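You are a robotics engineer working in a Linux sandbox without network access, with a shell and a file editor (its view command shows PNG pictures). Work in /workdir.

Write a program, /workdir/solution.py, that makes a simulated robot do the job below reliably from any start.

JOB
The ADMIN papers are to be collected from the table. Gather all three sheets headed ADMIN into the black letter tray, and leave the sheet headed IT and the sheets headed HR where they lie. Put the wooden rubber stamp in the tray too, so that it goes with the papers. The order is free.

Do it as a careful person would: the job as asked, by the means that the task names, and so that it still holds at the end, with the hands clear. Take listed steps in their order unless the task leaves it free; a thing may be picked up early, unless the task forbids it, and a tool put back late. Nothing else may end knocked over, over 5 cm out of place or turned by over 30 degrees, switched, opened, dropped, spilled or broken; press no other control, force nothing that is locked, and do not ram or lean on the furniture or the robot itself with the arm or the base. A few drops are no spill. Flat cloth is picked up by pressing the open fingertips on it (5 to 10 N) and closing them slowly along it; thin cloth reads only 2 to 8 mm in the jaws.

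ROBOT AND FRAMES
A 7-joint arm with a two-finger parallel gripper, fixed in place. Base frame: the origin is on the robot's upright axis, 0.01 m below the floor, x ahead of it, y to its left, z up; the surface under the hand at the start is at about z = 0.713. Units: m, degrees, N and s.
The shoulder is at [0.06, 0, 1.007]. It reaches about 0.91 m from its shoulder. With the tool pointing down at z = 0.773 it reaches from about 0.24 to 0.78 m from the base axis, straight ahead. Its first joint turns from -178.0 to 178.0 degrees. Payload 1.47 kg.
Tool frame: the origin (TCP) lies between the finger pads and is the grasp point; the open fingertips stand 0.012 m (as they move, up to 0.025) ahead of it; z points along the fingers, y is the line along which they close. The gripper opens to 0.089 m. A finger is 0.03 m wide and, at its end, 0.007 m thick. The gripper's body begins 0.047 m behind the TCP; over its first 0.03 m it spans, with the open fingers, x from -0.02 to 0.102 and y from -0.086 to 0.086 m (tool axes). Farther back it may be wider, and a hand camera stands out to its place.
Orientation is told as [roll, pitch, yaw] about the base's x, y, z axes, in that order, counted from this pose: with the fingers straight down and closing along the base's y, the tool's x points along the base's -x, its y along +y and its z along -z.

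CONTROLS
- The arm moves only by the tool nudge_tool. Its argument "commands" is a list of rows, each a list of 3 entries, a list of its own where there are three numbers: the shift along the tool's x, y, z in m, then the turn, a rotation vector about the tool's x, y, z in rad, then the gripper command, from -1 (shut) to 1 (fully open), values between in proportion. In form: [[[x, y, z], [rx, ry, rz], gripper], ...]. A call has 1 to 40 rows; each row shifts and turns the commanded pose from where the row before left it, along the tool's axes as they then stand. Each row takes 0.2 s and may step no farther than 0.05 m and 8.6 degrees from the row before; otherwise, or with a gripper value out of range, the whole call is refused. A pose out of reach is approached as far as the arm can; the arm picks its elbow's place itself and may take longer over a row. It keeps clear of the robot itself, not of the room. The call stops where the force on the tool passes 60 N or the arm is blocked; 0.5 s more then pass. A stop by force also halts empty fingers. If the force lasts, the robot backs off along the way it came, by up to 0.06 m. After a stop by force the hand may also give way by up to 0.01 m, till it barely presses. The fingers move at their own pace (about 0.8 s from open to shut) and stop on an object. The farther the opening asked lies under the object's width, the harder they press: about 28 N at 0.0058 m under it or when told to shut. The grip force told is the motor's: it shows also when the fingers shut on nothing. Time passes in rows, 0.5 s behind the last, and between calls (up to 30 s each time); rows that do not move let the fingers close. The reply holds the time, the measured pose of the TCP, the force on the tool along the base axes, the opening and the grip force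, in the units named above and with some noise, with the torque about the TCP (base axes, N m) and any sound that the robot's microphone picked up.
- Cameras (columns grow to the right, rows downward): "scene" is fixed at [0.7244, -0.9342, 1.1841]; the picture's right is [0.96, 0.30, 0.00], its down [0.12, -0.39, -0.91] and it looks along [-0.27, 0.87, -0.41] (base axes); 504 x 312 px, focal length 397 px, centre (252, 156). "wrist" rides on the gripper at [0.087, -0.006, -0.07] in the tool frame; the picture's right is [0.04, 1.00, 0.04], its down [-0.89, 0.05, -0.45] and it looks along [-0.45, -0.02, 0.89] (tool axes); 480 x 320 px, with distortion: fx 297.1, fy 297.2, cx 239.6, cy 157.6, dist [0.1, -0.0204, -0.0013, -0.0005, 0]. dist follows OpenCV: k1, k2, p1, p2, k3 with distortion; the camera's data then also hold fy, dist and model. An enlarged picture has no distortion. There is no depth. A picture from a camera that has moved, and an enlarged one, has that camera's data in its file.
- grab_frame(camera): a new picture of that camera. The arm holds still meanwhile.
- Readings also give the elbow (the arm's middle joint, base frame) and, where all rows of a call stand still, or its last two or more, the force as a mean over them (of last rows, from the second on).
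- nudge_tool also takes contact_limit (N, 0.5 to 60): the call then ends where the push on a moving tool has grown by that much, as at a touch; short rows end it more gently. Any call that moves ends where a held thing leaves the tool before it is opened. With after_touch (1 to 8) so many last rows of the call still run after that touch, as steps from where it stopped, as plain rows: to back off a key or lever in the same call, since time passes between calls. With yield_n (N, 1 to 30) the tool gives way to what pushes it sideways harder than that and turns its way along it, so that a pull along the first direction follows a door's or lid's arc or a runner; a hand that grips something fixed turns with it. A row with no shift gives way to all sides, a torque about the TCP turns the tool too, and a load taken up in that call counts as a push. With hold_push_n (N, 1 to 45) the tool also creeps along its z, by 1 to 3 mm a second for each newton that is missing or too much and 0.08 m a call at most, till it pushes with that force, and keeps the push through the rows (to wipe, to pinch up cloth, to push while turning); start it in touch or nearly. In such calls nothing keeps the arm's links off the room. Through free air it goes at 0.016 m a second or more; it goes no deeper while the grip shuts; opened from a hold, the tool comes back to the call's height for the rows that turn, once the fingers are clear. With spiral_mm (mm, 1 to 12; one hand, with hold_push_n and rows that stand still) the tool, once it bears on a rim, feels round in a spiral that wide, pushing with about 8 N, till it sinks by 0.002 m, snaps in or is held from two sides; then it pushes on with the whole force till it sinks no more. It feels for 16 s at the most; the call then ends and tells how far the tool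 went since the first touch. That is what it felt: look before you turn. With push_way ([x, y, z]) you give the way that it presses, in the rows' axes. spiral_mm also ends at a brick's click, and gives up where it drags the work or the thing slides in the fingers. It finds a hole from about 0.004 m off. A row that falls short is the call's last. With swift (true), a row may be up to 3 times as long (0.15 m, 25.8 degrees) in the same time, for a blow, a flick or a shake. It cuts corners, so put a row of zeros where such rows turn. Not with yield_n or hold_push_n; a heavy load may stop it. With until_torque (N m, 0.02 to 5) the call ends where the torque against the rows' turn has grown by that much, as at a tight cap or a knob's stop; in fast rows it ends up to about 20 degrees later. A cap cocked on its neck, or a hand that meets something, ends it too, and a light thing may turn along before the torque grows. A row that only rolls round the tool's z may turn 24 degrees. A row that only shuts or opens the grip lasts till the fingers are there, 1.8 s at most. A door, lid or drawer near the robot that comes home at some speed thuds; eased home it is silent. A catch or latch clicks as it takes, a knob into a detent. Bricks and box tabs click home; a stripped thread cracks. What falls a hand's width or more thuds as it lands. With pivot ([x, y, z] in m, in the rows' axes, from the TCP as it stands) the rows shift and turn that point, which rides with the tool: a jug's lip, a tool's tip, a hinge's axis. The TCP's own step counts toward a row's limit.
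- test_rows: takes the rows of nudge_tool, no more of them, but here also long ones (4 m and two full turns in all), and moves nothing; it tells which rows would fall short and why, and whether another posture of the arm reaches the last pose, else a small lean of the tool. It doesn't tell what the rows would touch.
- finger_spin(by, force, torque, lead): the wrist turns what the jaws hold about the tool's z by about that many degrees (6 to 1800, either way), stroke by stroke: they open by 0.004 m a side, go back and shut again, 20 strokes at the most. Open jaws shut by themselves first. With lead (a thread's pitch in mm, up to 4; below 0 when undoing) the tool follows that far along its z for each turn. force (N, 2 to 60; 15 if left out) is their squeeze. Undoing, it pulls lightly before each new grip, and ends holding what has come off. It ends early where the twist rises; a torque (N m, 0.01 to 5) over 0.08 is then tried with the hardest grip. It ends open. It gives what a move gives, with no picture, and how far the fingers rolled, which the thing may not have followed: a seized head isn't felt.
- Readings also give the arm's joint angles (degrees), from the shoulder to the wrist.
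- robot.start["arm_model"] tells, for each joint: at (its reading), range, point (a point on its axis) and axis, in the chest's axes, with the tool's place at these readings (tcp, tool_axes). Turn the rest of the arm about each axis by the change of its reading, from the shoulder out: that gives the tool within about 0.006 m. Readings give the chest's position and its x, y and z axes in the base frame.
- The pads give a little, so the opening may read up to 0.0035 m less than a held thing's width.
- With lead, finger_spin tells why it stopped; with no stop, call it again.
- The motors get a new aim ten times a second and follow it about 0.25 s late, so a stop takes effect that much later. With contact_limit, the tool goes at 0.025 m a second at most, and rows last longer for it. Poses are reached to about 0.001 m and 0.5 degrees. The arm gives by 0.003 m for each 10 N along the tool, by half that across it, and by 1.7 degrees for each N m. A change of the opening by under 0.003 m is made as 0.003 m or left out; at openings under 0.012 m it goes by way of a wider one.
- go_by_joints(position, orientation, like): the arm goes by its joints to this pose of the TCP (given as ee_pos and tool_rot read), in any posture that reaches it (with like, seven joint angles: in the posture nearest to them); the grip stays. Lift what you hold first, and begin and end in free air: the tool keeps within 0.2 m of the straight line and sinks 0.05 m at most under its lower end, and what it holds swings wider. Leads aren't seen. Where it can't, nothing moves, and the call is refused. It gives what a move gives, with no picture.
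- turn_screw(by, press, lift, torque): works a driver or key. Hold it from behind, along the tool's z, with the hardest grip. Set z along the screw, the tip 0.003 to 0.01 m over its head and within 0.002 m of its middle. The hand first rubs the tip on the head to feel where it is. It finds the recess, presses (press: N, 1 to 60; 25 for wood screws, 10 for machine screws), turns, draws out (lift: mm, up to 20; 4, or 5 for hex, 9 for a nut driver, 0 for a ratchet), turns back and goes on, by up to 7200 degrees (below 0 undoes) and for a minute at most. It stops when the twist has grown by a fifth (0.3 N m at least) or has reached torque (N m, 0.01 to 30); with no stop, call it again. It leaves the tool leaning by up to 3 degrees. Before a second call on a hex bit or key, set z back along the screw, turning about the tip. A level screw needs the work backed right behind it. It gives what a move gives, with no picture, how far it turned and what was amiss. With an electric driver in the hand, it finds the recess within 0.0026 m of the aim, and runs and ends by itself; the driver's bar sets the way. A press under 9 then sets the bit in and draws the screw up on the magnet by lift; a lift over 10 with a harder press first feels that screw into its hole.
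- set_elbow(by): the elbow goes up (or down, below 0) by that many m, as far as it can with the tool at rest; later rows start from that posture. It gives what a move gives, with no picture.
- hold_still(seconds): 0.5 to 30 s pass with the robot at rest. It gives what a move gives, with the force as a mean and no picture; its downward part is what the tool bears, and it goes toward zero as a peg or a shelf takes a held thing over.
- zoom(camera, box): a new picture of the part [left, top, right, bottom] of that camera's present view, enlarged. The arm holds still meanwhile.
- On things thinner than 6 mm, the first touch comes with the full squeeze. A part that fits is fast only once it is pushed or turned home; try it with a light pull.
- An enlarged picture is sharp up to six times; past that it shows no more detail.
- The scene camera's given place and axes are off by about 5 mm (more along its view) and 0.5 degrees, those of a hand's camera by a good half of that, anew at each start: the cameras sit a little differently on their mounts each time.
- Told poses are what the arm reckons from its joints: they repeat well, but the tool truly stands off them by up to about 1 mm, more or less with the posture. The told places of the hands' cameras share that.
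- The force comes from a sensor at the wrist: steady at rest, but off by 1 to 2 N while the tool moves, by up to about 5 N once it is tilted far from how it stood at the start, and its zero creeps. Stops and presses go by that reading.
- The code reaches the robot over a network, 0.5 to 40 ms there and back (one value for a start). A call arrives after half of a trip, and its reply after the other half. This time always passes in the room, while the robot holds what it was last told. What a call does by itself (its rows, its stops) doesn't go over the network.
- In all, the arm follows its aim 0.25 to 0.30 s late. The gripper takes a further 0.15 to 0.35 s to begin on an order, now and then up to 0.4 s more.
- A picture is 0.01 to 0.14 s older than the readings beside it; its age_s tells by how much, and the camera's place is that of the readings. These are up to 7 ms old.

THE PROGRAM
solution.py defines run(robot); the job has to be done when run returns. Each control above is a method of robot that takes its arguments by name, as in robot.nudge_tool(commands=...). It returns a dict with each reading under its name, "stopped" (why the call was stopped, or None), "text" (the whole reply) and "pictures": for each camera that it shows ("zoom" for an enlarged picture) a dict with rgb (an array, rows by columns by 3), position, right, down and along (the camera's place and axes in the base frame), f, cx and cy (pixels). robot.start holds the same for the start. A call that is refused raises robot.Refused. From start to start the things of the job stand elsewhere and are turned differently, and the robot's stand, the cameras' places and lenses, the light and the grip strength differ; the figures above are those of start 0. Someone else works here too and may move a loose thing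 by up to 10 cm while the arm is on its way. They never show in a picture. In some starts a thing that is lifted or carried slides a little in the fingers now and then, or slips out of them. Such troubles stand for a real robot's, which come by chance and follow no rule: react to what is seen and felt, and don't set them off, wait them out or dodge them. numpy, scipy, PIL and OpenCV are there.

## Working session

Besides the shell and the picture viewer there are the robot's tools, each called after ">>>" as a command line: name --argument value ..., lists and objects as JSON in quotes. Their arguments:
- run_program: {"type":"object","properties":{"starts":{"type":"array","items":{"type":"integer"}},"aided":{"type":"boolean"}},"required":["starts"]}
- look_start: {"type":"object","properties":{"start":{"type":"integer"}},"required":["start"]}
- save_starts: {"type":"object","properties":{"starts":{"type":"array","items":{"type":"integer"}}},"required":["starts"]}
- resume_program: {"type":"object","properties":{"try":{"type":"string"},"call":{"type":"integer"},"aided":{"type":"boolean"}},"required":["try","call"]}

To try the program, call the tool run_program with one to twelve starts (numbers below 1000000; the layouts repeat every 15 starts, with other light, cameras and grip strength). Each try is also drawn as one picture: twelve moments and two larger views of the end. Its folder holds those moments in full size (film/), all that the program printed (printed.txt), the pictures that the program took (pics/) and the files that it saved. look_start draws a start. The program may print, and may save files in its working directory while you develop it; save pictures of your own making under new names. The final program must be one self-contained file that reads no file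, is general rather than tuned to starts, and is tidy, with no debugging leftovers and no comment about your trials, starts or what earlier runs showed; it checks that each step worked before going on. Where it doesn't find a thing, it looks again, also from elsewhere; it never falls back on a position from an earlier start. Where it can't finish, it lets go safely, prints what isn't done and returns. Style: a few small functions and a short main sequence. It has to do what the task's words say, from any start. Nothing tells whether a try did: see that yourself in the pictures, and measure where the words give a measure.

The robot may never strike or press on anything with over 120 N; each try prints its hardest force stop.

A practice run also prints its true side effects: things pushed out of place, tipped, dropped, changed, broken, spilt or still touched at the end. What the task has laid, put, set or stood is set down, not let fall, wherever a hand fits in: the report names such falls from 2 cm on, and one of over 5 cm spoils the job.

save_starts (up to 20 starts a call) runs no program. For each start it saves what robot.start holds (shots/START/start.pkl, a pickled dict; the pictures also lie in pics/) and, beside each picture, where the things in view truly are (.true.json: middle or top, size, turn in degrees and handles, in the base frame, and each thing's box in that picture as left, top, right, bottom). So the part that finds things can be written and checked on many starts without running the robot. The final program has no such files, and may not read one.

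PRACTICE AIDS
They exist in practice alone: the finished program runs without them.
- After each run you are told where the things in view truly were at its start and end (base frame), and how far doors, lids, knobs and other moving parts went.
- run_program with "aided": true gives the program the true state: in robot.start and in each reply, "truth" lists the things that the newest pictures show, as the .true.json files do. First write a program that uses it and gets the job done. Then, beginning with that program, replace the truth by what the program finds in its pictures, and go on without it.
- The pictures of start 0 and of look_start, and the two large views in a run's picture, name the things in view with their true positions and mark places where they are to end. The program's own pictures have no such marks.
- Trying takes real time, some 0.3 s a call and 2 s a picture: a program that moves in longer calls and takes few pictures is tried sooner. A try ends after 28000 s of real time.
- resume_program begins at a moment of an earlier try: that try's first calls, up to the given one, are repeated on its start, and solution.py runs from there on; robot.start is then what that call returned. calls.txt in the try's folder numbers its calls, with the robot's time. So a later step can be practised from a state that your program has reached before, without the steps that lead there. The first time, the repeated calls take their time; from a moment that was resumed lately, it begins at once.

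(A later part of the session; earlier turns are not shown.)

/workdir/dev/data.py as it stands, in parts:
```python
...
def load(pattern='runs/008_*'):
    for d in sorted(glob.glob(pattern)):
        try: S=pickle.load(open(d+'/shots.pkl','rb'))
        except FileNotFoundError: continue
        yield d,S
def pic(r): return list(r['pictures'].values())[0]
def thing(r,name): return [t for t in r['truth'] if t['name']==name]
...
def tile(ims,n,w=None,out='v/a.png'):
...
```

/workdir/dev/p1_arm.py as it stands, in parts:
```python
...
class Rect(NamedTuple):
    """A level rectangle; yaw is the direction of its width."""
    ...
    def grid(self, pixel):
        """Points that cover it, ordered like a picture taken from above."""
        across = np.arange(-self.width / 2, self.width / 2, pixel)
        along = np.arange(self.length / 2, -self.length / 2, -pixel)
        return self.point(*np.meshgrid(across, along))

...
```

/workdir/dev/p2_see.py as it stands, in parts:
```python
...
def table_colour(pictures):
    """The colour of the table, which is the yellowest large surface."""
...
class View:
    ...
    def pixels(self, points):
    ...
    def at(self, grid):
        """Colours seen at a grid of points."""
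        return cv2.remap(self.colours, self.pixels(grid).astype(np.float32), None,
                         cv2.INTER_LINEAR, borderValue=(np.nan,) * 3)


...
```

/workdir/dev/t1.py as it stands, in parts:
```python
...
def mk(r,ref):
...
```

View /workdir/v/c.png

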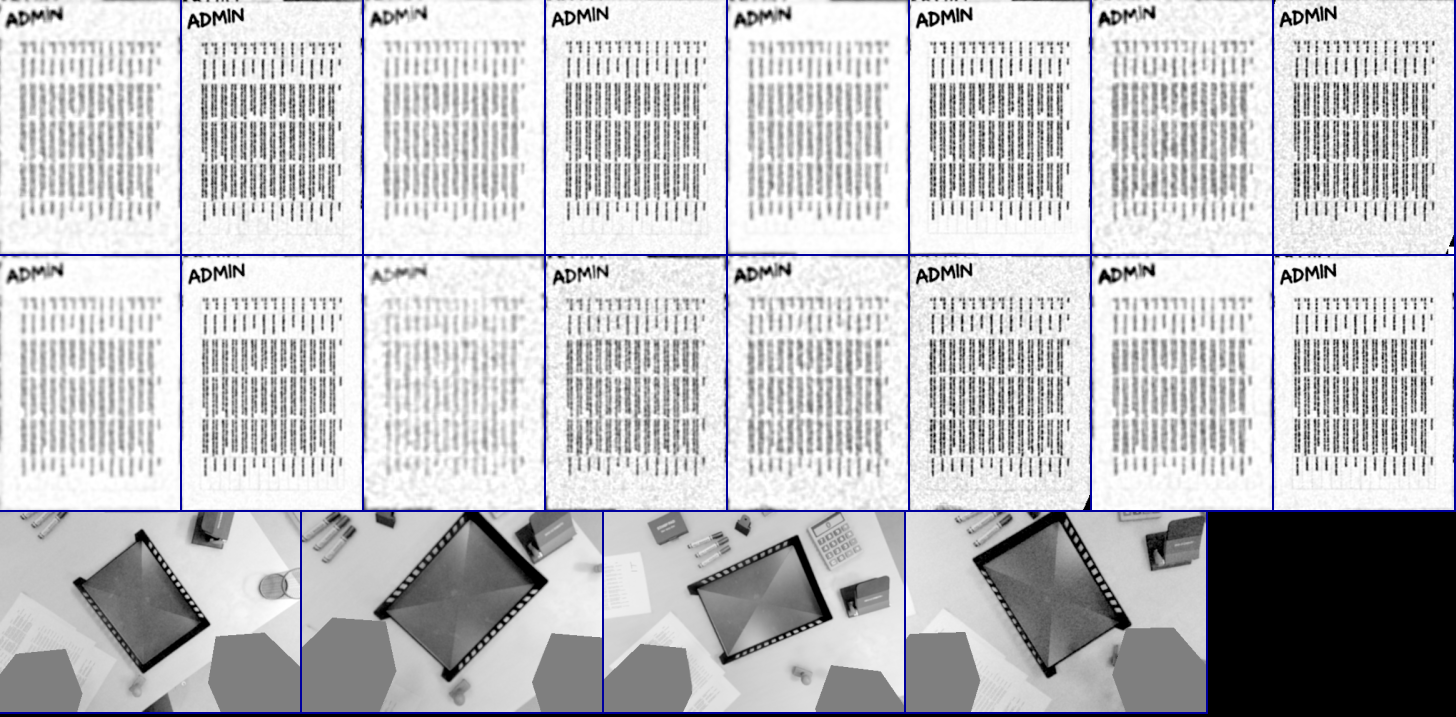

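```bash
cd /workdir/dev && ls && cat p1_arm.py && cat p2_see.py
```

```text
base.py
data.py
e1.py
e2.py
e3.py
e4.py
e5.py
mont.py
p1_arm.py
p2_see.py
t1.py
trace.py
zooms.py
"""Gather the three ADMIN sheets and the rubber stamp into the letter tray.

The hand's camera finds everything from above. A sheet is pinched up across its middle, so
that it hangs like a tent and spreads out again as it is lowered. The stamp goes on top.
"""
from typing import NamedTuple

import cv2
import numpy as np
from scipy import ndimage
from scipy.optimize import least_squares
from scipy.spatial.transform import Rotation

UP = np.array([0.0, 0.0, 1.0])
TOOL_DOWN = np.diag([-1.0, 1.0, -1.0])

# The robot (m).
SHOULDER = np.array([0.06, 0.0, 1.007])
ARM_SPAN, HAND_LENGTH, WRIST_OFFSET = 0.643, 0.247, 0.076
FULL_OPEN, TIP_LENGTH = 0.089, 0.025

# The things: plausible widths (m), and proportions as multiples of the width.
SHEET_COUNT = 3
SHEET_WIDTHS, SHEET_LENGTH = np.arange(0.18, 0.245, 0.004), 1.414
TRAY_WIDTHS, TRAY_LENGTH, TRAY_HEIGHT = np.arange(0.20, 0.33, 0.004), 1.35, 0.255

PIXEL = 0.002  # m, of the maps in which outlines are fitted


class Unfinished(Exception):
    """A step could not be done."""


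# ---------------------------------------------------------------- geometry

def turn_z(angle):
    return Rotation.from_rotvec(angle * UP).as_matrix()


def polar(point):
    """Bearing and level distance of a point from the shoulder."""
    x, y = np.moveaxis(point - SHOULDER, -1, 0)[:2]
    return np.arctan2(y, x), np.hypot(x, y)


def at_height(point, z):
    return np.array([point[0], point[1], z])


class Rect(NamedTuple):
    """A level rectangle; yaw is the direction of its width."""
    centre: np.ndarray
    yaw: float
    width: float
    length: float

    def point(self, across, along):
        axes = turn_z(self.yaw)
        return (self.centre + np.multiply.outer(across, axes[:, 0])
                + np.multiply.outer(along, axes[:, 1]))

    def grid(self, pixel):
        """Points that cover it, ordered like a picture taken from above."""
        across = np.arange(-self.width / 2, self.width / 2, pixel)
        along = np.arange(self.length / 2, -self.length / 2, -pixel)
        return self.point(*np.meshgrid(across, along))

    def outside(self, points):
        """How far points lie beyond its border; below zero within it."""
        local = abs((points - self.centre) @ turn_z(self.yaw))
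        return np.maximum(local[..., 0] - self.width / 2, local[..., 1] - self.length / 2)


def leaning_axes(bearing, roll, lean):
    """Tool axes rolled about the vertical (pi: camera on the far side) and leaning outward."""
    return Rotation.from_euler("ZYZ", [bearing, -lean, roll]).as_matrix() @ TOOL_DOWN


def reaching_pose(target, yaw, offset=(0, 0, 0), pitch=0.0):
    """Pose that puts a point of the tool's frame on target, leaning only as reach demands."""
    bearing = polar(target)[0]
    pitched = Rotation.from_euler("y", pitch).as_matrix()
    for lean in np.arange(0, 1.0, 0.005):
        axes = leaning_axes(bearing, yaw - bearing, lean) @ pitched
        point = target - axes @ offset
        flange = point - HAND_LENGTH * axes[:, 2] - SHOULDER
        aside = np.linalg.norm(np.cross(flange, axes[:, 2])) - WRIST_OFFSET
        if np.hypot(aside, flange @ axes[:, 2]) < ARM_SPAN:
            break
    return point, axes


# ---------------------------------------------------------------- pictures

def log_colours(picture):
    """Brightness, redness and blueness of each pixel, on a logarithmic scale."""
    smooth = cv2.GaussianBlur(picture["rgb"].astype(np.float32), (0, 0), 0.8)
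    red, green, blue = np.moveaxis(np.log(smooth + 4), -1, 0)
    return np.dstack([green, red - green, blue - (red + green) / 2])


def table_colour(pictures):
    """The colour of the table, which is the yellowest large surface."""
    colours = np.concatenate([log_colours(picture).reshape(-1, 3) for picture in pictures])
    colour = np.percentile(colours, 10, axis=0)
    for _ in range(3):
        colour = np.median(colours[abs(colours[:, 2] - colour[2]) < 0.1], axis=0)
    return colour


class View:
    """A picture with its camera; colours are told against the table's, NaN where unseen."""

    def __init__(self, picture, reference):
        self.picture = picture
        self.colours = (log_colours(picture) - reference).astype(np.float32)
        self.correct(np.zeros(6))

    def correct(self, error):
        """Apply a shift and a turn, in the camera's own axes, to its told pose."""
        told = np.column_stack([self.picture[key] for key in ("right", "down", "along")])
        self.position = self.picture["position"] + told @ error[:3]
        self.axes = told @ Rotation.from_rotvec(error[3:]).as_matrix()

    def pixels(self, points):
        local = (points - self.position) @ self.axes
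        x, y = np.clip(np.moveaxis(local, -1, 0)[:2] / np.maximum(local[..., 2], 1e-3), -1.5, 1.5)
        k1, k2, p1, p2, k3 = self.picture.get("dist", np.zeros(5))
        r2 = x * x + y * y
        gain = 1 + r2 * (k1 + r2 * (k2 + r2 * k3))
        u = x * gain + 2 * p1 * x * y + p2 * (r2 + 2 * x * x)
        v = y * gain + 2 * p2 * x * y + p1 * (r2 + 2 * y * y)
        focal = [self.picture["f"], self.picture.get("fy", self.picture["f"])]
        return np.stack([u, v], -1) * focal + [self.picture["cx"], self.picture["cy"]]

    def hide(self, corners):
        """Mark what lies behind a convex body as unseen."""
        outline = cv2.convexHull(self.pixels(corners).astype(np.int32))
        cv2.fillConvexPoly(self.colours, outline, (np.nan,) * 3)

    def at(self, grid):
        """Colours seen at a grid of points."""
        return cv2.remap(self.colours, self.pixels(grid).astype(np.float32), None,
                         cv2.INTER_LINEAR, borderValue=(np.nan,) * 3)


def is_table(colours):
    return (colours[..., 0] > -0.8) & (abs(colours[..., 1]) < 0.07) & (abs(colours[..., 2]) < 0.15)


def is_paper(colours):
    return (colours[..., 0] > -0.6) & (colours[..., 2] > 0.17)


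def is_black(colours):
    return colours[..., 0] < -0.9


def is_stamp(colours):
    bright, red, blue = np.moveaxis(colours, -1, 0)
    return (bright > -1.3) & (red > 0.09) & (red < 0.5) & (blue < 0.15)


def agreed(views, grid, kind):
    """Grid points that are of a kind in all the views that show them."""
    colours = np.array([view.at(grid) for view in views])
    unseen = np.isnan(colours[..., 0])
    return (kind(colours) | unseen).all(0) & ~unseen.all(0)


def table_height(views, area):
    """The height, near that of the area, at which the views agree best on where paper lies."""
    def mismatch(z):
        colours = np.array([view.at(area.grid(0.008) + z * UP) for view in views])
        paper = np.where(np.isnan(colours[..., 0]), np.nan, is_paper(colours))
        return np.nanmean(abs(np.diff(paper, axis=0)))
    return area.centre[2] + min(np.arange(-0.16, 0.16, 0.004), key=mismatch)


def calibrate(views, centre):
    """The camera's mounting error and the table's height, from views all round some paper."""
    grid = Rect(centre, 0, 0.55, 0.55).grid(0.003)

    def paper(view, rise):
        colours = view.at(grid + rise * UP)
        tint = np.clip(colours[..., 2] / 0.2 - 0.35, 0, 1)
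        return cv2.GaussianBlur(np.where(colours[..., 0] > -0.7, tint, np.nan), (7, 7), 1.5)

    def residuals(scaled):
        for view in views:
            view.correct(spread[:6] * scaled[:6])
        maps = np.array([paper(view, spread[6] * scaled[6]) for view in views])
        return np.append(np.nan_to_num(maps[:-1] - maps[-1]), 0.7 * scaled)

    def slopes(scaled):
        return np.transpose([(residuals(scaled + step) - residuals(scaled - step)) / 0.2
                             for step in 0.1 * np.eye(7)])

    spread = np.array([0.003] * 3 + [0.005] * 3 + [0.01])
    found = spread * least_squares(residuals, np.zeros(7), slopes, max_nfev=12).x
    return found[:6], centre[2] + found[6]


# ---------------------------------------------------------------- shapes

def grown(mask, pixels):
    return ndimage.distance_transform_edt(~mask) <= pixels if mask.any() else mask


def snap(rect, border):
    """Shift, turn and scale a rectangle onto the border points that lie near its own."""
    border = border[abs(rect.outside(border)) < 0.005]

    def changed(by):
        return Rect(rect.centre + [by[0], by[1], 0], rect.yaw + 8 * by[2],
                    rect.width * (1 + 8 * by[3]), rect.length * (1 + 8 * by[3]))
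    return changed(least_squares(lambda by: np.append(changed(by).outside(border), by),
                                 np.zeros(4), loss="soft_l1", f_scale=0.001).x)


def best_rectangle(area, edge, barred, widths, aspect):
    """The rectangle that follows the most edge and covers nothing barred, and that edge's length.

    edge and barred are maps on the grid of the square area.
    """
    def within(image, half, margin):
        return cv2.boxFilter(image, -1, (2 * (half + margin) + 1).tolist(), normalize=False,
                             borderType=cv2.BORDER_CONSTANT)
    grid, size = area.grid(PIXEL), len(edge)
    best = (-np.inf,)
    for degrees in range(180):
        turn = cv2.getRotationMatrix2D((size / 2, size / 2), -degrees, 1)
        gain, loss = (cv2.warpAffine(np.float32(image), turn, (size, size), borderValue=beyond)
                      for image, beyond in ((edge, 0), (barred, 1)))
        for width in widths:
            half = np.int32(np.round(np.array([1, aspect]) * width / 2 / PIXEL))
            score = within(gain, half, 1) - within(gain + loss, half, -2)
            _, peak, _, spot = cv2.minMaxLoc(score)
            best = max(best, (peak, degrees, width, spot))
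    _, degrees, width, (column, row) = best
    rect = Rect(area.centre, np.radians(degrees), width, width * aspect)
    rect = rect._replace(centre=rect.point((column - size / 2) * PIXEL, (size / 2 - row) * PIXEL))
    return snap(rect, grid[edge]), best[0] * PIXEL


def tray_in(view, near):
    """The rim of the tray in a view from above it, or None. near lies on the table."""
    rim = 0.065
    area = Rect(near + rim * UP, 0, 0.7, 0.7)
    colours = view.at(area.grid(PIXEL))
    black = ~grown(~grown(is_black(colours), 4), 4)
    table = is_table(colours) & ~black
    edge = black & grown(~black, 1.5) & grown(table, 4)
    rect, length = best_rectangle(area, edge, ~grown(~table, 15), TRAY_WIDTHS, TRAY_LENGTH)
    if length < 0.45:
        return None
    above = view.position[2] - near[2]
    scale = above / (above - rim + TRAY_HEIGHT * rect.width)
    return Rect(view.position + scale * (rect.centre - view.position), rect.yaw,
                scale * rect.width, scale * rect.length)


def sheets_in(view, near):
    """The sheets that make up the outline of the paper round a point on the table."""
    area = Rect(near, 0, 0.7, 0.7)
    colours = view.at(area.grid(PIXEL))
    paper = ndimage.binary_fill_holes(is_paper(colours))
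    table = ndimage.binary_opening(is_table(colours) & ~paper, iterations=2)
    edge = paper & grown(~paper, 1.5) & grown(table, 4)
    barred = 0.3 * table + 0.02 * ~paper
    sheets, widths, least = [], SHEET_WIDTHS, 0.3
    while len(sheets) < 6:
        sheet, length = best_rectangle(area, edge, barred, widths, SHEET_LENGTH)
        if length < least:
            break
        sheets.append(sheet)
        edge &= abs(sheet.outside(area.grid(PIXEL))) > 0.003
        widths, least = [sheets[0].width], 0.1
    return sheets


def ink_on(view, sheet):
    """How much darker than blank paper each square millimetre of a sheet is."""
    bright = np.nan_to_num(view.at(sheet.grid(0.001))[..., 0], nan=-1)
    return cv2.morphologyEx(bright, cv2.MORPH_BLACKHAT, np.ones((13, 13)))


def covered(view, sheet):
    """Ink along the long edges: only the print of a sheet on top of this one reaches there."""
    ink = ink_on(view, sheet)[20:-20]
    return max(ink[:, 3:7].mean(), ink[:, -7:-3].mean())
```

```bash
cd /workdir/dev && cat base.py && cat e4.py && cat e5.py
```

```text
import time, pickle
import numpy as np
import cv2
from scipy.spatial.transform import Rotation

import builtins
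def print(*a, **k):
    k.pop('flush', None)
    with open('log.txt', 'a') as f:
        builtins.print(*a, file=f, **k)

DOWN = np.diag([-1.0, 1.0, -1.0])
UP = np.array([0.0, 0.0, 1.0])
SHOULDER = np.array([0.06, 0.0, 1.007])
ARM_SPAN, HAND_LENGTH, WRIST_OFFSET = 0.635, 0.247, 0.076
FULL_OPEN = 0.089

def turn_z(angle):
    return Rotation.from_rotvec(angle * UP).as_matrix()

def polar(point):
    x, y = np.asarray(point)[:2] - SHOULDER[:2]
    return np.arctan2(y, x), np.hypot(x, y)

def tip_length(opening):
    return np.sqrt(0.055 ** 2 - (opening / 2 - 0.009) ** 2) - 0.030

def wrist_distance(point, lean):
    out = polar(point)[1] - HAND_LENGTH * np.sin(lean) - WRIST_OFFSET * np.cos(lean)
    up = point[2] - SHOULDER[2] + HAND_LENGTH * np.cos(lean) - WRIST_OFFSET * np.sin(lean)
    return np.hypot(out, up)

def tool_axes(point, yaw, lean=0.0):
    while wrist_distance(point, lean) > ARM_SPAN and lean < 1.0:
        lean += 0.01
    sideways = turn_z(polar(point)[0])[:, 1]
    return Rotation.from_rotvec(-lean * sideways).as_matrix() @ turn_z(yaw) @ DOWN

def to_polar_pose(point, axes):
    azimuth, radius = polar(point)
    roll, tilt_x, tilt_y = Rotation.from_matrix(turn_z(-azimuth) @ axes @ DOWN).as_euler("zxy")
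    return np.array([azimuth, radius, point[2], roll % (2 * np.pi), tilt_x, tilt_y])

def from_polar_pose(pose):
    base = turn_z(pose[0])
    point = SHOULDER * [1, 1, 0] + base @ [pose[1], 0, pose[2]]
    return point, base @ Rotation.from_euler("zxy", pose[3:]).as_matrix() @ DOWN

class Arm:
    def __init__(self, robot):
        self.robot = robot
        self.reading = robot.start
        self.point, self.axes = self.measured()
        self.opening = robot.start["opening"] if robot.start["finger_force"] < 5 else 0.0
        self.t0 = time.time()
    def measured(self):
        return np.array(self.reading["ee_pos"]), Rotation.from_euler("xyz", self.reading["tool_rot"], degrees=True).as_matrix() @ DOWN
    def log(self, tag):
        r = self.reading
        p, R = self.measured()
        print(f"[{time.time()-self.t0:6.1f}] {tag}: t={r['clock']} p={r['ee_pos']} r={r['tool_rot']} err={np.round((p-self.point)*1000,1)} {np.round(Rotation.from_matrix(self.axes.T@R).as_rotvec(degrees=True),2)} F={r.get('mean force', r['force'])} T={r['torque']} o={r['opening']} ff={r['finger_force']} J={np.round(r['joint angles']).astype(int).tolist()} stop={(r['stopped'] or '')[:70]}", {k: v for k, v in r.items() if 'sound' in k or 'hear' in k} or '', flush=True)
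    def send(self, rows, tag="", **kw):
        for i in range(0, len(rows), 40):
            self.reading = self.robot.nudge_tool(commands=rows[i:i + 40], **kw)
            if self.reading["stopped"]:
                break
        self.log(tag)
        point, axes = self.measured()
        self.point = np.where(abs(point - self.point) > 0.003, point, self.point)
        if Rotation.from_matrix(axes.T @ self.axes).magnitude() > 0.025:
            self.axes = axes
        return not self.reading["stopped"]
    def move(self, point, axes=None, opening=None, step=0.04, tag="move", **kw):
        axes = self.axes if axes is None else axes
        self.opening = self.opening if opening is None else opening
        start, end = to_polar_pose(self.point, self.axes), to_polar_pose(point, axes)
        rolled = np.pi - np.radians(self.reading["joint angles"][6])
        start[3] += 2 * np.pi * np.round((rolled - start[3]) / (2 * np.pi))
        change = end - start
        length = np.linalg.norm(change[:3] * [max(start[1], end[1]), 1, 1])
        turn = abs(change[0] + change[3]) + np.linalg.norm(change[4:]) + abs(change[0]) * max(np.linalg.norm(start[4:]), np.linalg.norm(end[4:]))
        count = int(max(length / step, turn / 0.14)) + 1
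        rows = []
        for part in np.linspace(0, 1, count + 1)[1:]:
            p, R = from_polar_pose(start + part * change)
            rows.append([(self.axes.T @ (p - self.point)).tolist(), Rotation.from_matrix(self.axes.T @ R).as_rotvec().tolist(), 2 * min(self.opening / FULL_OPEN, 1) - 1])
            self.point, self.axes = p, R
        return self.send(rows, tag, **kw)
    def jaws(self, opening, rows=1, tag="jaws", **kw):
        widths = np.linspace(self.opening, opening, rows + 1)[1:]
        self.opening = opening
        return self.send([[[0, 0, 0], [0, 0, 0], 2 * w / FULL_OPEN - 1] for w in widths], tag, **kw)

def project(cam, P):
    d = np.asarray(P, float) - cam["position"]
    return np.stack([cam["cx"] + cam["f"] * (d @ cam["right"]) / (d @ cam["along"]), cam["cy"] + cam["f"] * (d @ cam["down"]) / (d @ cam["along"])], -1)

def zoom_at(robot, scene, P, half=60):
    u, v = project(scene, P)
    u = np.clip(u, half*1.6, 504-half*1.6); v = np.clip(v, half, 312-half)
    return robot.zoom(camera="scene", box=[int(u - half*1.6), int(v - half), int(u + half*1.6), int(v + half)])

def doc_pose(t):
    oc = np.array(t["own_corners"])
    L = oc[3] - oc[0] + oc[2] - oc[1]; W = oc[1] - oc[0] + oc[2] - oc[3]
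    return oc.mean(0), np.arctan2(L[1], L[0]) - np.pi / 2, np.linalg.norm(W) / 2, np.linalg.norm(L) / 2

def show_truth(r):
    for t in r.get("truth", []):
        if t["name"] == "document":
            c, y, w, l = doc_pose(t)
            print("      doc", t["centre"], "top", t["top_z"], "yaw %.1f w %.3f l %.3f" % (np.degrees(y), w, l), "open", t["lies_open"], "cz", [p[2] for p in t["own_corners"]])
        elif t["name"] in ("rubber stamp", "tray"):
            print("     ", t["name"], t.get("centre", t.get("top")), t["yaw"], t.get("tilt"), t["size"])

def free_yaw(point, yaw):
    az = polar(point)[0]
    return az + np.pi / 2 + (yaw - az - np.pi / 2) % np.pi

LENS = np.array([0.087, -0.006, -0.07])
SHOTS = []
def keep(tag, r):
    SHOTS.append((tag, r))
    pickle.dump(SHOTS, open("shots.pkl", "wb"))
    return r

def look_from(arm, lens, tag, lean=0.38):
    az = polar(lens)[0]
    while True:
        axes = Rotation.from_rotvec(-lean * turn_z(az)[:, 1]).as_matrix() @ turn_z(az + np.pi) @ DOWN
        point = lens - axes @ LENS
        if wrist_distance(point, lean) < ARM_SPAN or lean > 1.1:
            break
        lean += 0.02
    arm.move(point, axes, FULL_OPEN, tag="look " + tag)
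    return keep(tag, arm.robot.grab_frame(camera="wrist"))

def look_at(arm, target, roll, tag, distance=0.5):
    axes = turn_z(polar(target)[0] + roll) @ Rotation.from_rotvec([0, 0.15, 0]).as_matrix() @ DOWN
    along = axes @ [-0.38, 0, 0.925]
    point = target - distance * along - axes @ LENS
    arm.move(point, axes, FULL_OPEN, tag="look " + tag)
    return keep(tag, arm.robot.grab_frame(camera="wrist"))

def run(robot):
    arm = Arm(robot)
    scene = robot.start["pictures"]["scene"]
    keep("start", robot.start)
    tray = [t for t in robot.start["truth"] if t["name"] == "tray"][0]
    docs = [t for t in robot.start["truth"] if t["name"] == "document"]
    stamp = [t for t in robot.start["truth"] if t["name"] == "rubber stamp"][0]
    table = stamp["foot_top_z"][0]
    arm.move(np.append(arm.point[:2], 1.17))
    for az in np.radians([-70, -30, 10, 50]):
        look_from(arm, SHOULDER + turn_z(az) @ [0.48, 0, 0.38], "survey", 0.6)
    pile = np.array(docs[1]["centre"])
    for roll in (0.6, 2 * np.pi - 0.6):
        look_at(arm, pile, roll, "calib")
    width = 0.06
    for k in (1, 0, 2):
        r = look_from(arm, np.array(tray["top"]) + 0.5 * UP, "tray")
        keep("scene", robot.grab_frame(camera="scene"))
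        tray = ([t for t in r["truth"] if t["name"] == "tray"] + [tray])[0]
        r = look_from(arm, pile + 0.5 * UP, "pile")
        show_truth(r)
        d = min([t for t in r["truth"] if t["name"] == "document"], key=lambda t: np.linalg.norm(np.subtract(t["centre"], docs[k]["centre"])))
        c, yaw, w, l = doc_pose(d)
        c[2] = d["centre"][2]
        oc = np.array(d["own_corners"])
        for e, (a, b) in enumerate(((2, 3), (0, 1))):
            u, v = project(r["pictures"]["wrist"], 0.4 * (oc[a] + oc[b]) + 0.2 * c)
            u = int(np.clip(u, 120, 360)); v = int(np.clip(v, 80, 240))
            keep("head%d" % e, robot.zoom(camera="wrist", box=[u - 120, v - 80, u + 120, v + 80]))
        yaw = free_yaw(c, yaw + TWIST)
        arm.move(c + 0.2 * UP, tool_axes(c + 0.2 * UP, yaw), opening=width)
        arm.move(c + 0.035 * UP, tool_axes(c + 0.035 * UP, yaw))
        arm.move(c, step=0.003, contact_limit=3, tag="touch")
        arm.jaws(width, 3, hold_push_n=6)
        arm.jaws(0, 12, hold_push_n=6)
        arm.move(c + 0.27 * UP, tool_axes(c + 0.27 * UP, yaw), step=0.025, tag="lift")
        show_truth(zoom_at(robot, scene, c + 0.15 * UP, 80))
        t = np.array(tray["top"]); ty = free_yaw(t, np.radians(tray["yaw"]) + TWIST)
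        arm.move(t + 0.27 * UP, tool_axes(t + 0.27 * UP, ty), step=0.03, tag="carry")
        show_truth(keep("held", robot.grab_frame(camera="wrist")))
        r = keep("sceneheld", robot.grab_frame(camera="scene"))
        tray = ([t for t in r["truth"] if t["name"] == "tray"] + [tray])[0]
        t = np.array(tray["top"]); ty = free_yaw(t, np.radians(tray["yaw"]) + TWIST)
        arm.move(t + 0.17 * UP, tool_axes(t + 0.17 * UP, ty), step=0.03)
        show_truth(zoom_at(robot, scene, t + 0.08 * UP, 80))
        arm.move(t + 0.033 * UP, tool_axes(t + 0.033 * UP, ty), step=0.015, tag="lower")
        arm.jaws(width + 0.01, 6)
        arm.move(t + 0.27 * UP, tool_axes(t + 0.27 * UP, ty), tag="leave")
        show_truth(zoom_at(robot, scene, t + 0.03 * UP, 70))
    r = look_from(arm, np.array(tray["top"]) + 0.5 * UP, "tray")
    show_truth(r)
    for h in (0.45, 0.32):
        r = look_from(arm, np.append(stamp["centre"][:2], table + h), "stamp")
        stamp = ([t for t in r["truth"] if t["name"] == "rubber stamp"] + [stamp])[0]
        show_truth(r)
    knob = np.array(stamp["handles"][0])
    yaw = polar(knob)[0] + np.pi + 0.8
    arm.move(knob + 0.2 * UP, tool_axes(knob, yaw), opening=0.065)
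    arm.move(knob + 0.08 * UP)
    r = keep("stampnear", robot.grab_frame(camera="wrist")); show_truth(r)
    r = robot.grab_frame(camera="scene")
    stamp = ([t for t in r["truth"] if t["name"] == "rubber stamp"] + [stamp])[0]
    knob = np.array(stamp["handles"][0])
    arm.move(knob + 0.08 * UP)
    arm.move(knob, step=0.015)
    keep("stampat", robot.grab_frame(camera="wrist"))
    arm.jaws(0)
    arm.move(knob + 0.11 * UP, step=0.02, tag="lift")
    show_truth(keep("stampheld", robot.grab_frame(camera="wrist")))
    along = turn_z(np.radians(tray["yaw"]))[:, 1]
    spot = min((t + s * 0.06 * along for s in (1, -1)), key=lambda p: polar(p)[1]) + (knob[2] - table) * UP
    yaw = polar(spot)[0] + np.pi + 0.8
    arm.move(spot + 0.11 * UP, tool_axes(spot + 0.11 * UP, yaw), step=0.03, tag="carry")
    arm.move(spot + 0.03 * UP, tool_axes(spot + 0.03 * UP, yaw), step=0.02)
    arm.move(spot - 0.01 * UP, step=0.003, contact_limit=3, tag="touch")
    arm.jaws(0.06)
    arm.move(spot + 0.15 * UP, tool_axes(spot + 0.15 * UP, yaw), step=0.02)
    show_truth(look_from(arm, np.array(tray["top"]) + 0.5 * UP, "tray"))
    zoom_at(robot, scene, t + 0.03 * UP, 70)

def leaned(az, roll, lean):
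    return turn_z(az) @ Rotation.from_rotvec([0, -lean, 0]).as_matrix() @ turn_z(roll) @ DOWN

def swing(arm, point, axes, tag):
    pose = to_polar_pose(point, axes)
    like = [np.degrees(pose[0]), 10, 0, 80, 0, 70, 180 - np.degrees(pose[3])]
    rpy = Rotation.from_matrix(axes @ DOWN).as_euler("xyz", degrees=True)
    try:
        arm.reading = arm.robot.go_by_joints(position=point.tolist(), orientation=rpy.tolist(), like=like)
        arm.point, arm.axes = point, axes
        arm.log("swing " + tag)
    except arm.robot.Refused as e:
        print("REFUSED", tag, e)
        arm.move(point, axes, tag=tag)

def view(arm, mount, target, distance, tag, roll=np.pi, lean=None):
    lens, gaze = mount
    lean = np.arctan2(-gaze[0], gaze[2]) if lean is None else lean
    while True:
        axes = leaned(polar(target)[0], roll, lean)
        point = target - axes @ (lens + distance * gaze)
        if wrist_distance(point, lean) < ARM_SPAN - 0.01 or lean > 1.3:
            break
        lean += 0.02
    swing(arm, point, axes, tag)
    return keep(tag, arm.robot.grab_frame(camera="wrist"))

def run(robot):
    arm = Arm(robot)
    w = robot.start["pictures"]["wrist"]
    mount = arm.axes.T @ (w["position"] - arm.point), arm.axes.T @ (w["along"] - 0.07 * w["down"])
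    keep("start", robot.start)
    tray = [t for t in robot.start["truth"] if t["name"] == "tray"][0]
    docs = [t for t in robot.start["truth"] if t["name"] == "document"]
    stamp = [t for t in robot.start["truth"] if t["name"] == "rubber stamp"][0]
    table = stamp["foot_top_z"][0]
    guess = arm.point[2] - 0.33
    arm.move(arm.point + 0.1 * UP)
    for az in np.radians([60, 25, -10, -45, -80]):
        view(arm, mount, np.append((SHOULDER + turn_z(az) @ [0.57, 0, 0])[:2], guess), 0.68, "survey", lean=np.arctan2(-mount[1][0], mount[1][2]) + 0.15)
    pile = np.array(docs[1]["centre"])
    for roll in (np.pi / 3, 5 * np.pi / 3):
        view(arm, mount, pile, 0.5, "calib", roll, 0.0)
    r = view(arm, mount, pile, 0.55, "pile")
    d = docs[1]; oc = np.array(d["own_corners"])
    u, v = project(r["pictures"]["wrist"], oc.mean(0))
    keep("zoom", robot.zoom(camera="wrist", box=[int(u) - 135, int(v) - 90, int(u) + 135, int(v) + 90]))
    view(arm, mount, np.array(tray["top"]), 0.57, "tray")
    keep("scene", robot.grab_frame(camera="scene"))
    keep("scenezoom", zoom_at(robot, robot.start["pictures"]["scene"], np.array(tray["top"]) + 0.03 * UP, 85))
    s = np.append(stamp["centre"][:2], table)
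    view(arm, mount, s, 0.5, "stamp")
    view(arm, mount, s, 0.4, "stamp")
    t = np.array(tray["top"]) + 0.25 * UP
    arm.move(arm.point + 0.05 * UP)
    swing(arm, t, tool_axes(t, free_yaw(t, np.radians(tray["yaw"]))), "over")
    keep("sceneover", robot.grab_frame(camera="scene"))
    arm.move(arm.point + 0.05 * UP - 0.05 * turn_z(polar(t)[0])[:, 0])
    far = pile + turn_z(doc_pose(d)[1]) @ [0.42, 0.1, 0]
    view(arm, mount, far, 0.6, "far")
```

```bash
cd /workdir/dev && cat data.py t1.py mont.py; ls ../runs ../shots; nproc
```

```text
import pickle,glob,numpy as np,cv2
def load(pattern='runs/008_*'):
    for d in sorted(glob.glob(pattern)):
        try: S=pickle.load(open(d+'/shots.pkl','rb'))
        except FileNotFoundError: continue
        yield d,S
def pic(r): return list(r['pictures'].values())[0]
def thing(r,name): return [t for t in r['truth'] if t['name']==name]
def proj(cam,P):
    d=np.asarray(P,float)-cam['position']; z=d@cam['along']; x=d@cam['right']/z; y=d@cam['down']/z
    k1,k2,p1,p2,k3=cam.get('dist',np.zeros(5)); r=x*x+y*y; g=1+k1*r+k2*r*r
    return np.stack([cam['cx']+cam['f']*(x*g+2*p1*x*y+p2*(r+2*x*x)),cam['cy']+cam.get('fy',cam['f'])*(y*g+p1*(r+2*y*y)+2*p2*x*y)],-1)
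def doc_pose(t):
    oc = np.array(t["own_corners"])
    L = oc[3] - oc[0] + oc[2] - oc[1]; W = oc[1] - oc[0] + oc[2] - oc[3]
    return oc.mean(0), np.arctan2(L[1], L[0]) - np.pi / 2, np.linalg.norm(W) / 2, np.linalg.norm(L) / 2
def tile(ims,n,w=None,out='v/a.png'):
    ims=[np.dstack([i]*3) if i.ndim==2 else i for i in ims]
    ims=[i if i.dtype==np.uint8 else np.clip(np.nan_to_num(i.astype(float),nan=0.5)*255,0,255).astype(np.uint8) for i in ims]
    if w: ims=[cv2.resize(i,(w,w*i.shape[0]//i.shape[1]),interpolation=cv2.INTER_AREA) for i in ims]
    H=max(i.shape[0] for i in ims)+2; W=max(i.shape[1] for i in ims)+2
    M=np.full((H*((len(ims)+n-1)//n),W*n,3),(0,0,160),np.uint8)
    for k,i in enumerate(ims): M[(k//n)*H:(k//n)*H+i.shape[0],(k%n)*W:(k%n)*W+i.shape[1]]=i
    cv2.imwrite(out,M[...,::-1])
import sys,time; sys.path.insert(0,'dev')
from data import *
exec(open('dev/p1_arm.py').read()+open('dev/p2_see.py').read())
np.set_printoptions(precision=1,suppress=True,linewidth=200)
import itertools
def mk(r,ref):
    v=View(pic(r),ref)
    if 'wrist' in r['pictures']:
        R0=Rotation.from_euler('xyz',T['tool_rot'],degrees=True).as_matrix()@TOOL_DOWN
        w=View(T['pictures']['wrist'],ref); M=v.axes@w.axes.T; R=M@R0; P=v.position+M@(T['ee_pos']-w.position)
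        for s in (1,-1):
            box=np.array(list(itertools.product((-0.02,0.019),(s*0.042,s*0.068),(-0.04,0.014))))
            v.hide(P+box@R.T)
    return v
if __name__=='__main__':
  ims=[];inks=[]
  for d,S in load():
    t0=time.time()
    T=S[0][1]; D=dict(S); tz=thing(T,'rubber stamp')[0]['foot_top_z'][0]
    sv=[r for t,r in S if t=='survey']; ref=table_colour([pic(r) for r in sv]); views=[mk(r,ref) for r in sv]
    area=Rect(np.array([0.45,0,T['ee_pos'][2]-0.33]),0,1.1,1.9)
    z=table_height(views,area)
    docs=thing(T,'document'); c=at_height(docs[1]['centre'],z)
    cv=[mk(r,ref) for t,r in S if t in('calib','pile')]
    err,z2=calibrate(views+cv,c); cv[-1].correct(err)
    sh=sheets_in(cv[-1],at_height(c,z2))
    def es(sh):
        o=[]
        for s in sh:
            k=int(np.argmin([np.linalg.norm(doc_pose(t)[0]-s.centre) for t in docs])); cc,y,w,l=doc_pose(docs[k])
            o.append((k,np.array([*(s.centre-cc)[:2]*1000,(np.degrees(s.yaw-y)+90)%180-90,(s.width-w)*1000,covered(cv[-1],s)*100])))
        return ' '.join(f'{k}{v}' for k,v in sorted(o,key=lambda a:a[0]))
    tv=mk(D['tray'],ref); tv.correct(err); tt=thing(T,'tray')[0]
    tr=tray_in(tv,at_height(tt['top'],z2))
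    print(d[-2:],'z',round((z-tz)*1000),round((z2-tz)*1000,1),'err',err*1000,'tray',None if tr is None else np.array([*(tr.centre-tt['top'])[:2]*1000,(np.degrees(tr.yaw)-tt['yaw']+90)%180-90,(tr.width-tt['size'][0]*1.065)*1000]),round(time.time()-t0,1))
    print('     ',es(sh))
    if len(ims)<4: ims.append(tv.colours[...,0]/3+0.8)
    top=min(sh,key=lambda s:covered(cv[-1],s))
    if len(inks)<16:
        zv=mk(D['zoom'],ref); zv.correct(err)
        inks+=[1-3*ink_on(cv[-1],top),1-3*ink_on(zv,top)]
  tile(ims,4,300,'v/b.png'); tile(inks,8,180)
import sys
from PIL import Image
out=sys.argv[1]; n=int(sys.argv[2]); fs=sys.argv[3:]
ims=[Image.open(f).convert('RGB') for f in fs]
w=max(i.width for i in ims); h=max(i.height for i in ims)
M=Image.new('RGB',(w*n,h*((len(ims)+n-1)//n)))
for k,i in enumerate(ims): M.paste(i,((k%n)*w,(k//n)*h))
if M.width>1600: M=M.resize((1600,M.height*1600//M.width),Image.LANCZOS)
M.save(out)
../runs:
002_start6
003_start6
004_start6
005_start14
005_start2
005_start7
006_start14
006_start2
006_start7
007_start10
007_start14
007_start2
007_start7
008_start15
008_start16
008_start18
008_start19
008_start20
008_start21
008_start23
008_start24
008_start25
008_start26
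008_start27
008_start28

../shots:
0
1
10
11
12
13
14
2
3
4
5
6
7
8
9
2
```

View /workdir/start0/pics/000_scene.png

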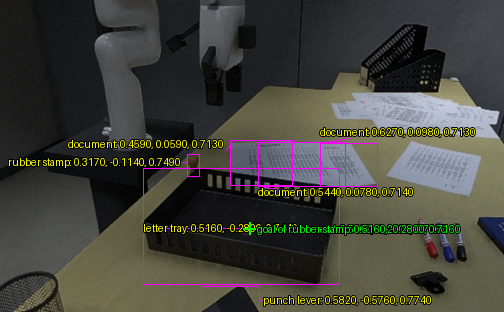

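```bash
cd /workdir && cat > dev/v1.py <<'E'
import sys; sys.path.insert(0,'dev')
from t1 import *
ims=[]
for d,S in load():
    T=S[0][1]
    sv=[r for t,r in S if t=='survey']; ref=table_colour([pic(r) for r in sv]); views=[mk(r,ref) for r in sv]
    tz=thing(T,'rubber stamp')[0]['foot_top_z'][0]
    area=Rect(np.array([0.55,0,tz]),0,1.4,2.0)
    g=area.grid(0.005)
    rgb=[]
    for v in views:
        c=v.at(g); im=cv2.remap(v.picture['rgb'].astype(np.float32),v.pixels(g).astype(np.float32),None,cv2.INTER_LINEAR)
        im[np.isnan(c[...,0])]=np.nan; rgb.append(im)
    ims.append(np.nan_to_num(np.nanmean(rgb,0)).astype(np.uint8))
tile(ims,6,260)
E
python dev/v1.py 2>/dev/null
```

```text
(no output)
```

View /workdir/v/a.png

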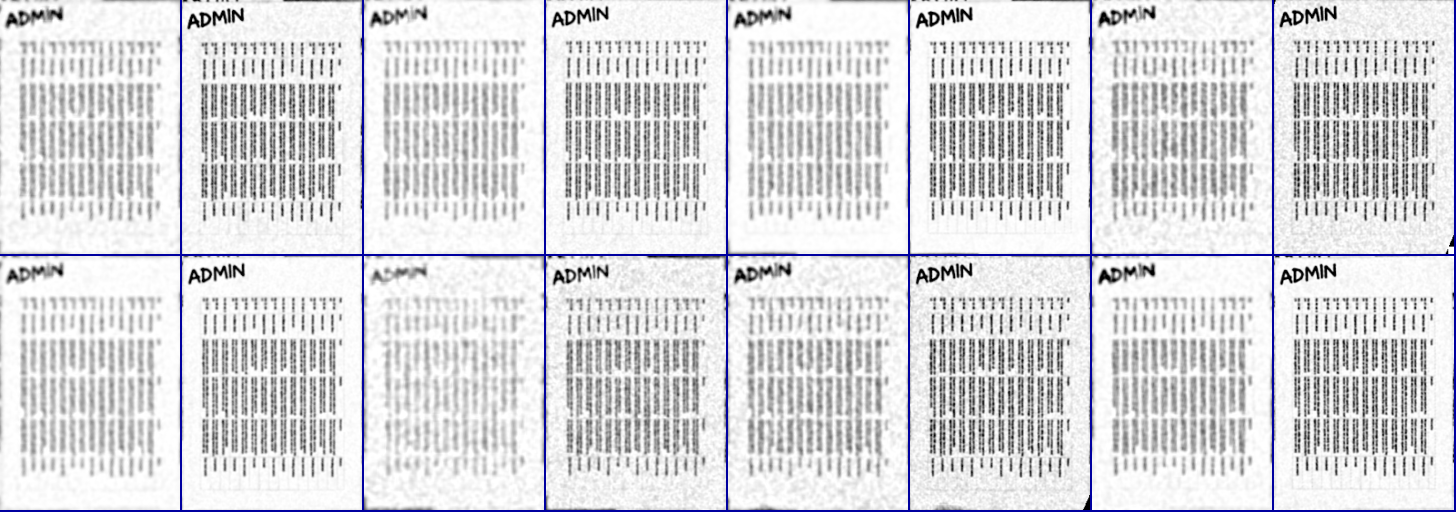

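```bash
cd /workdir && python dev/v1.py 2>&1 | tail -5; ls -la v/a.png
```

```text
                                                                                       ~~^^^^^^^
  File "/workdir/dev/t1.py", line 9, in mk
    R0=Rotation.from_euler('xyz',T['tool_rot'],degrees=True).as_matrix()@TOOL_DOWN
                                 ^
NameError: name 'T' is not defined
-rw-r--r-- 1 agent agent 1556986 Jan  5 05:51 v/a.png
```

```bash
cd /workdir && sed -i 's/^def mk(r,ref):/def mk(r,ref,T):/; s/mk(r,ref) for/mk(r,ref,T) for/g; s/mk(D\[\(.[a-z]*.\)\],ref)/mk(D[\1],ref,T)/g' dev/t1.py dev/v1.py && python dev/v1.py 2>&1 | tail -3
```

```text
/workdir/dev/v1.py:14: RuntimeWarning: Mean of empty slice
  ims.append(np.nan_to_num(np.nanmean(rgb,0)).astype(np.uint8))
```

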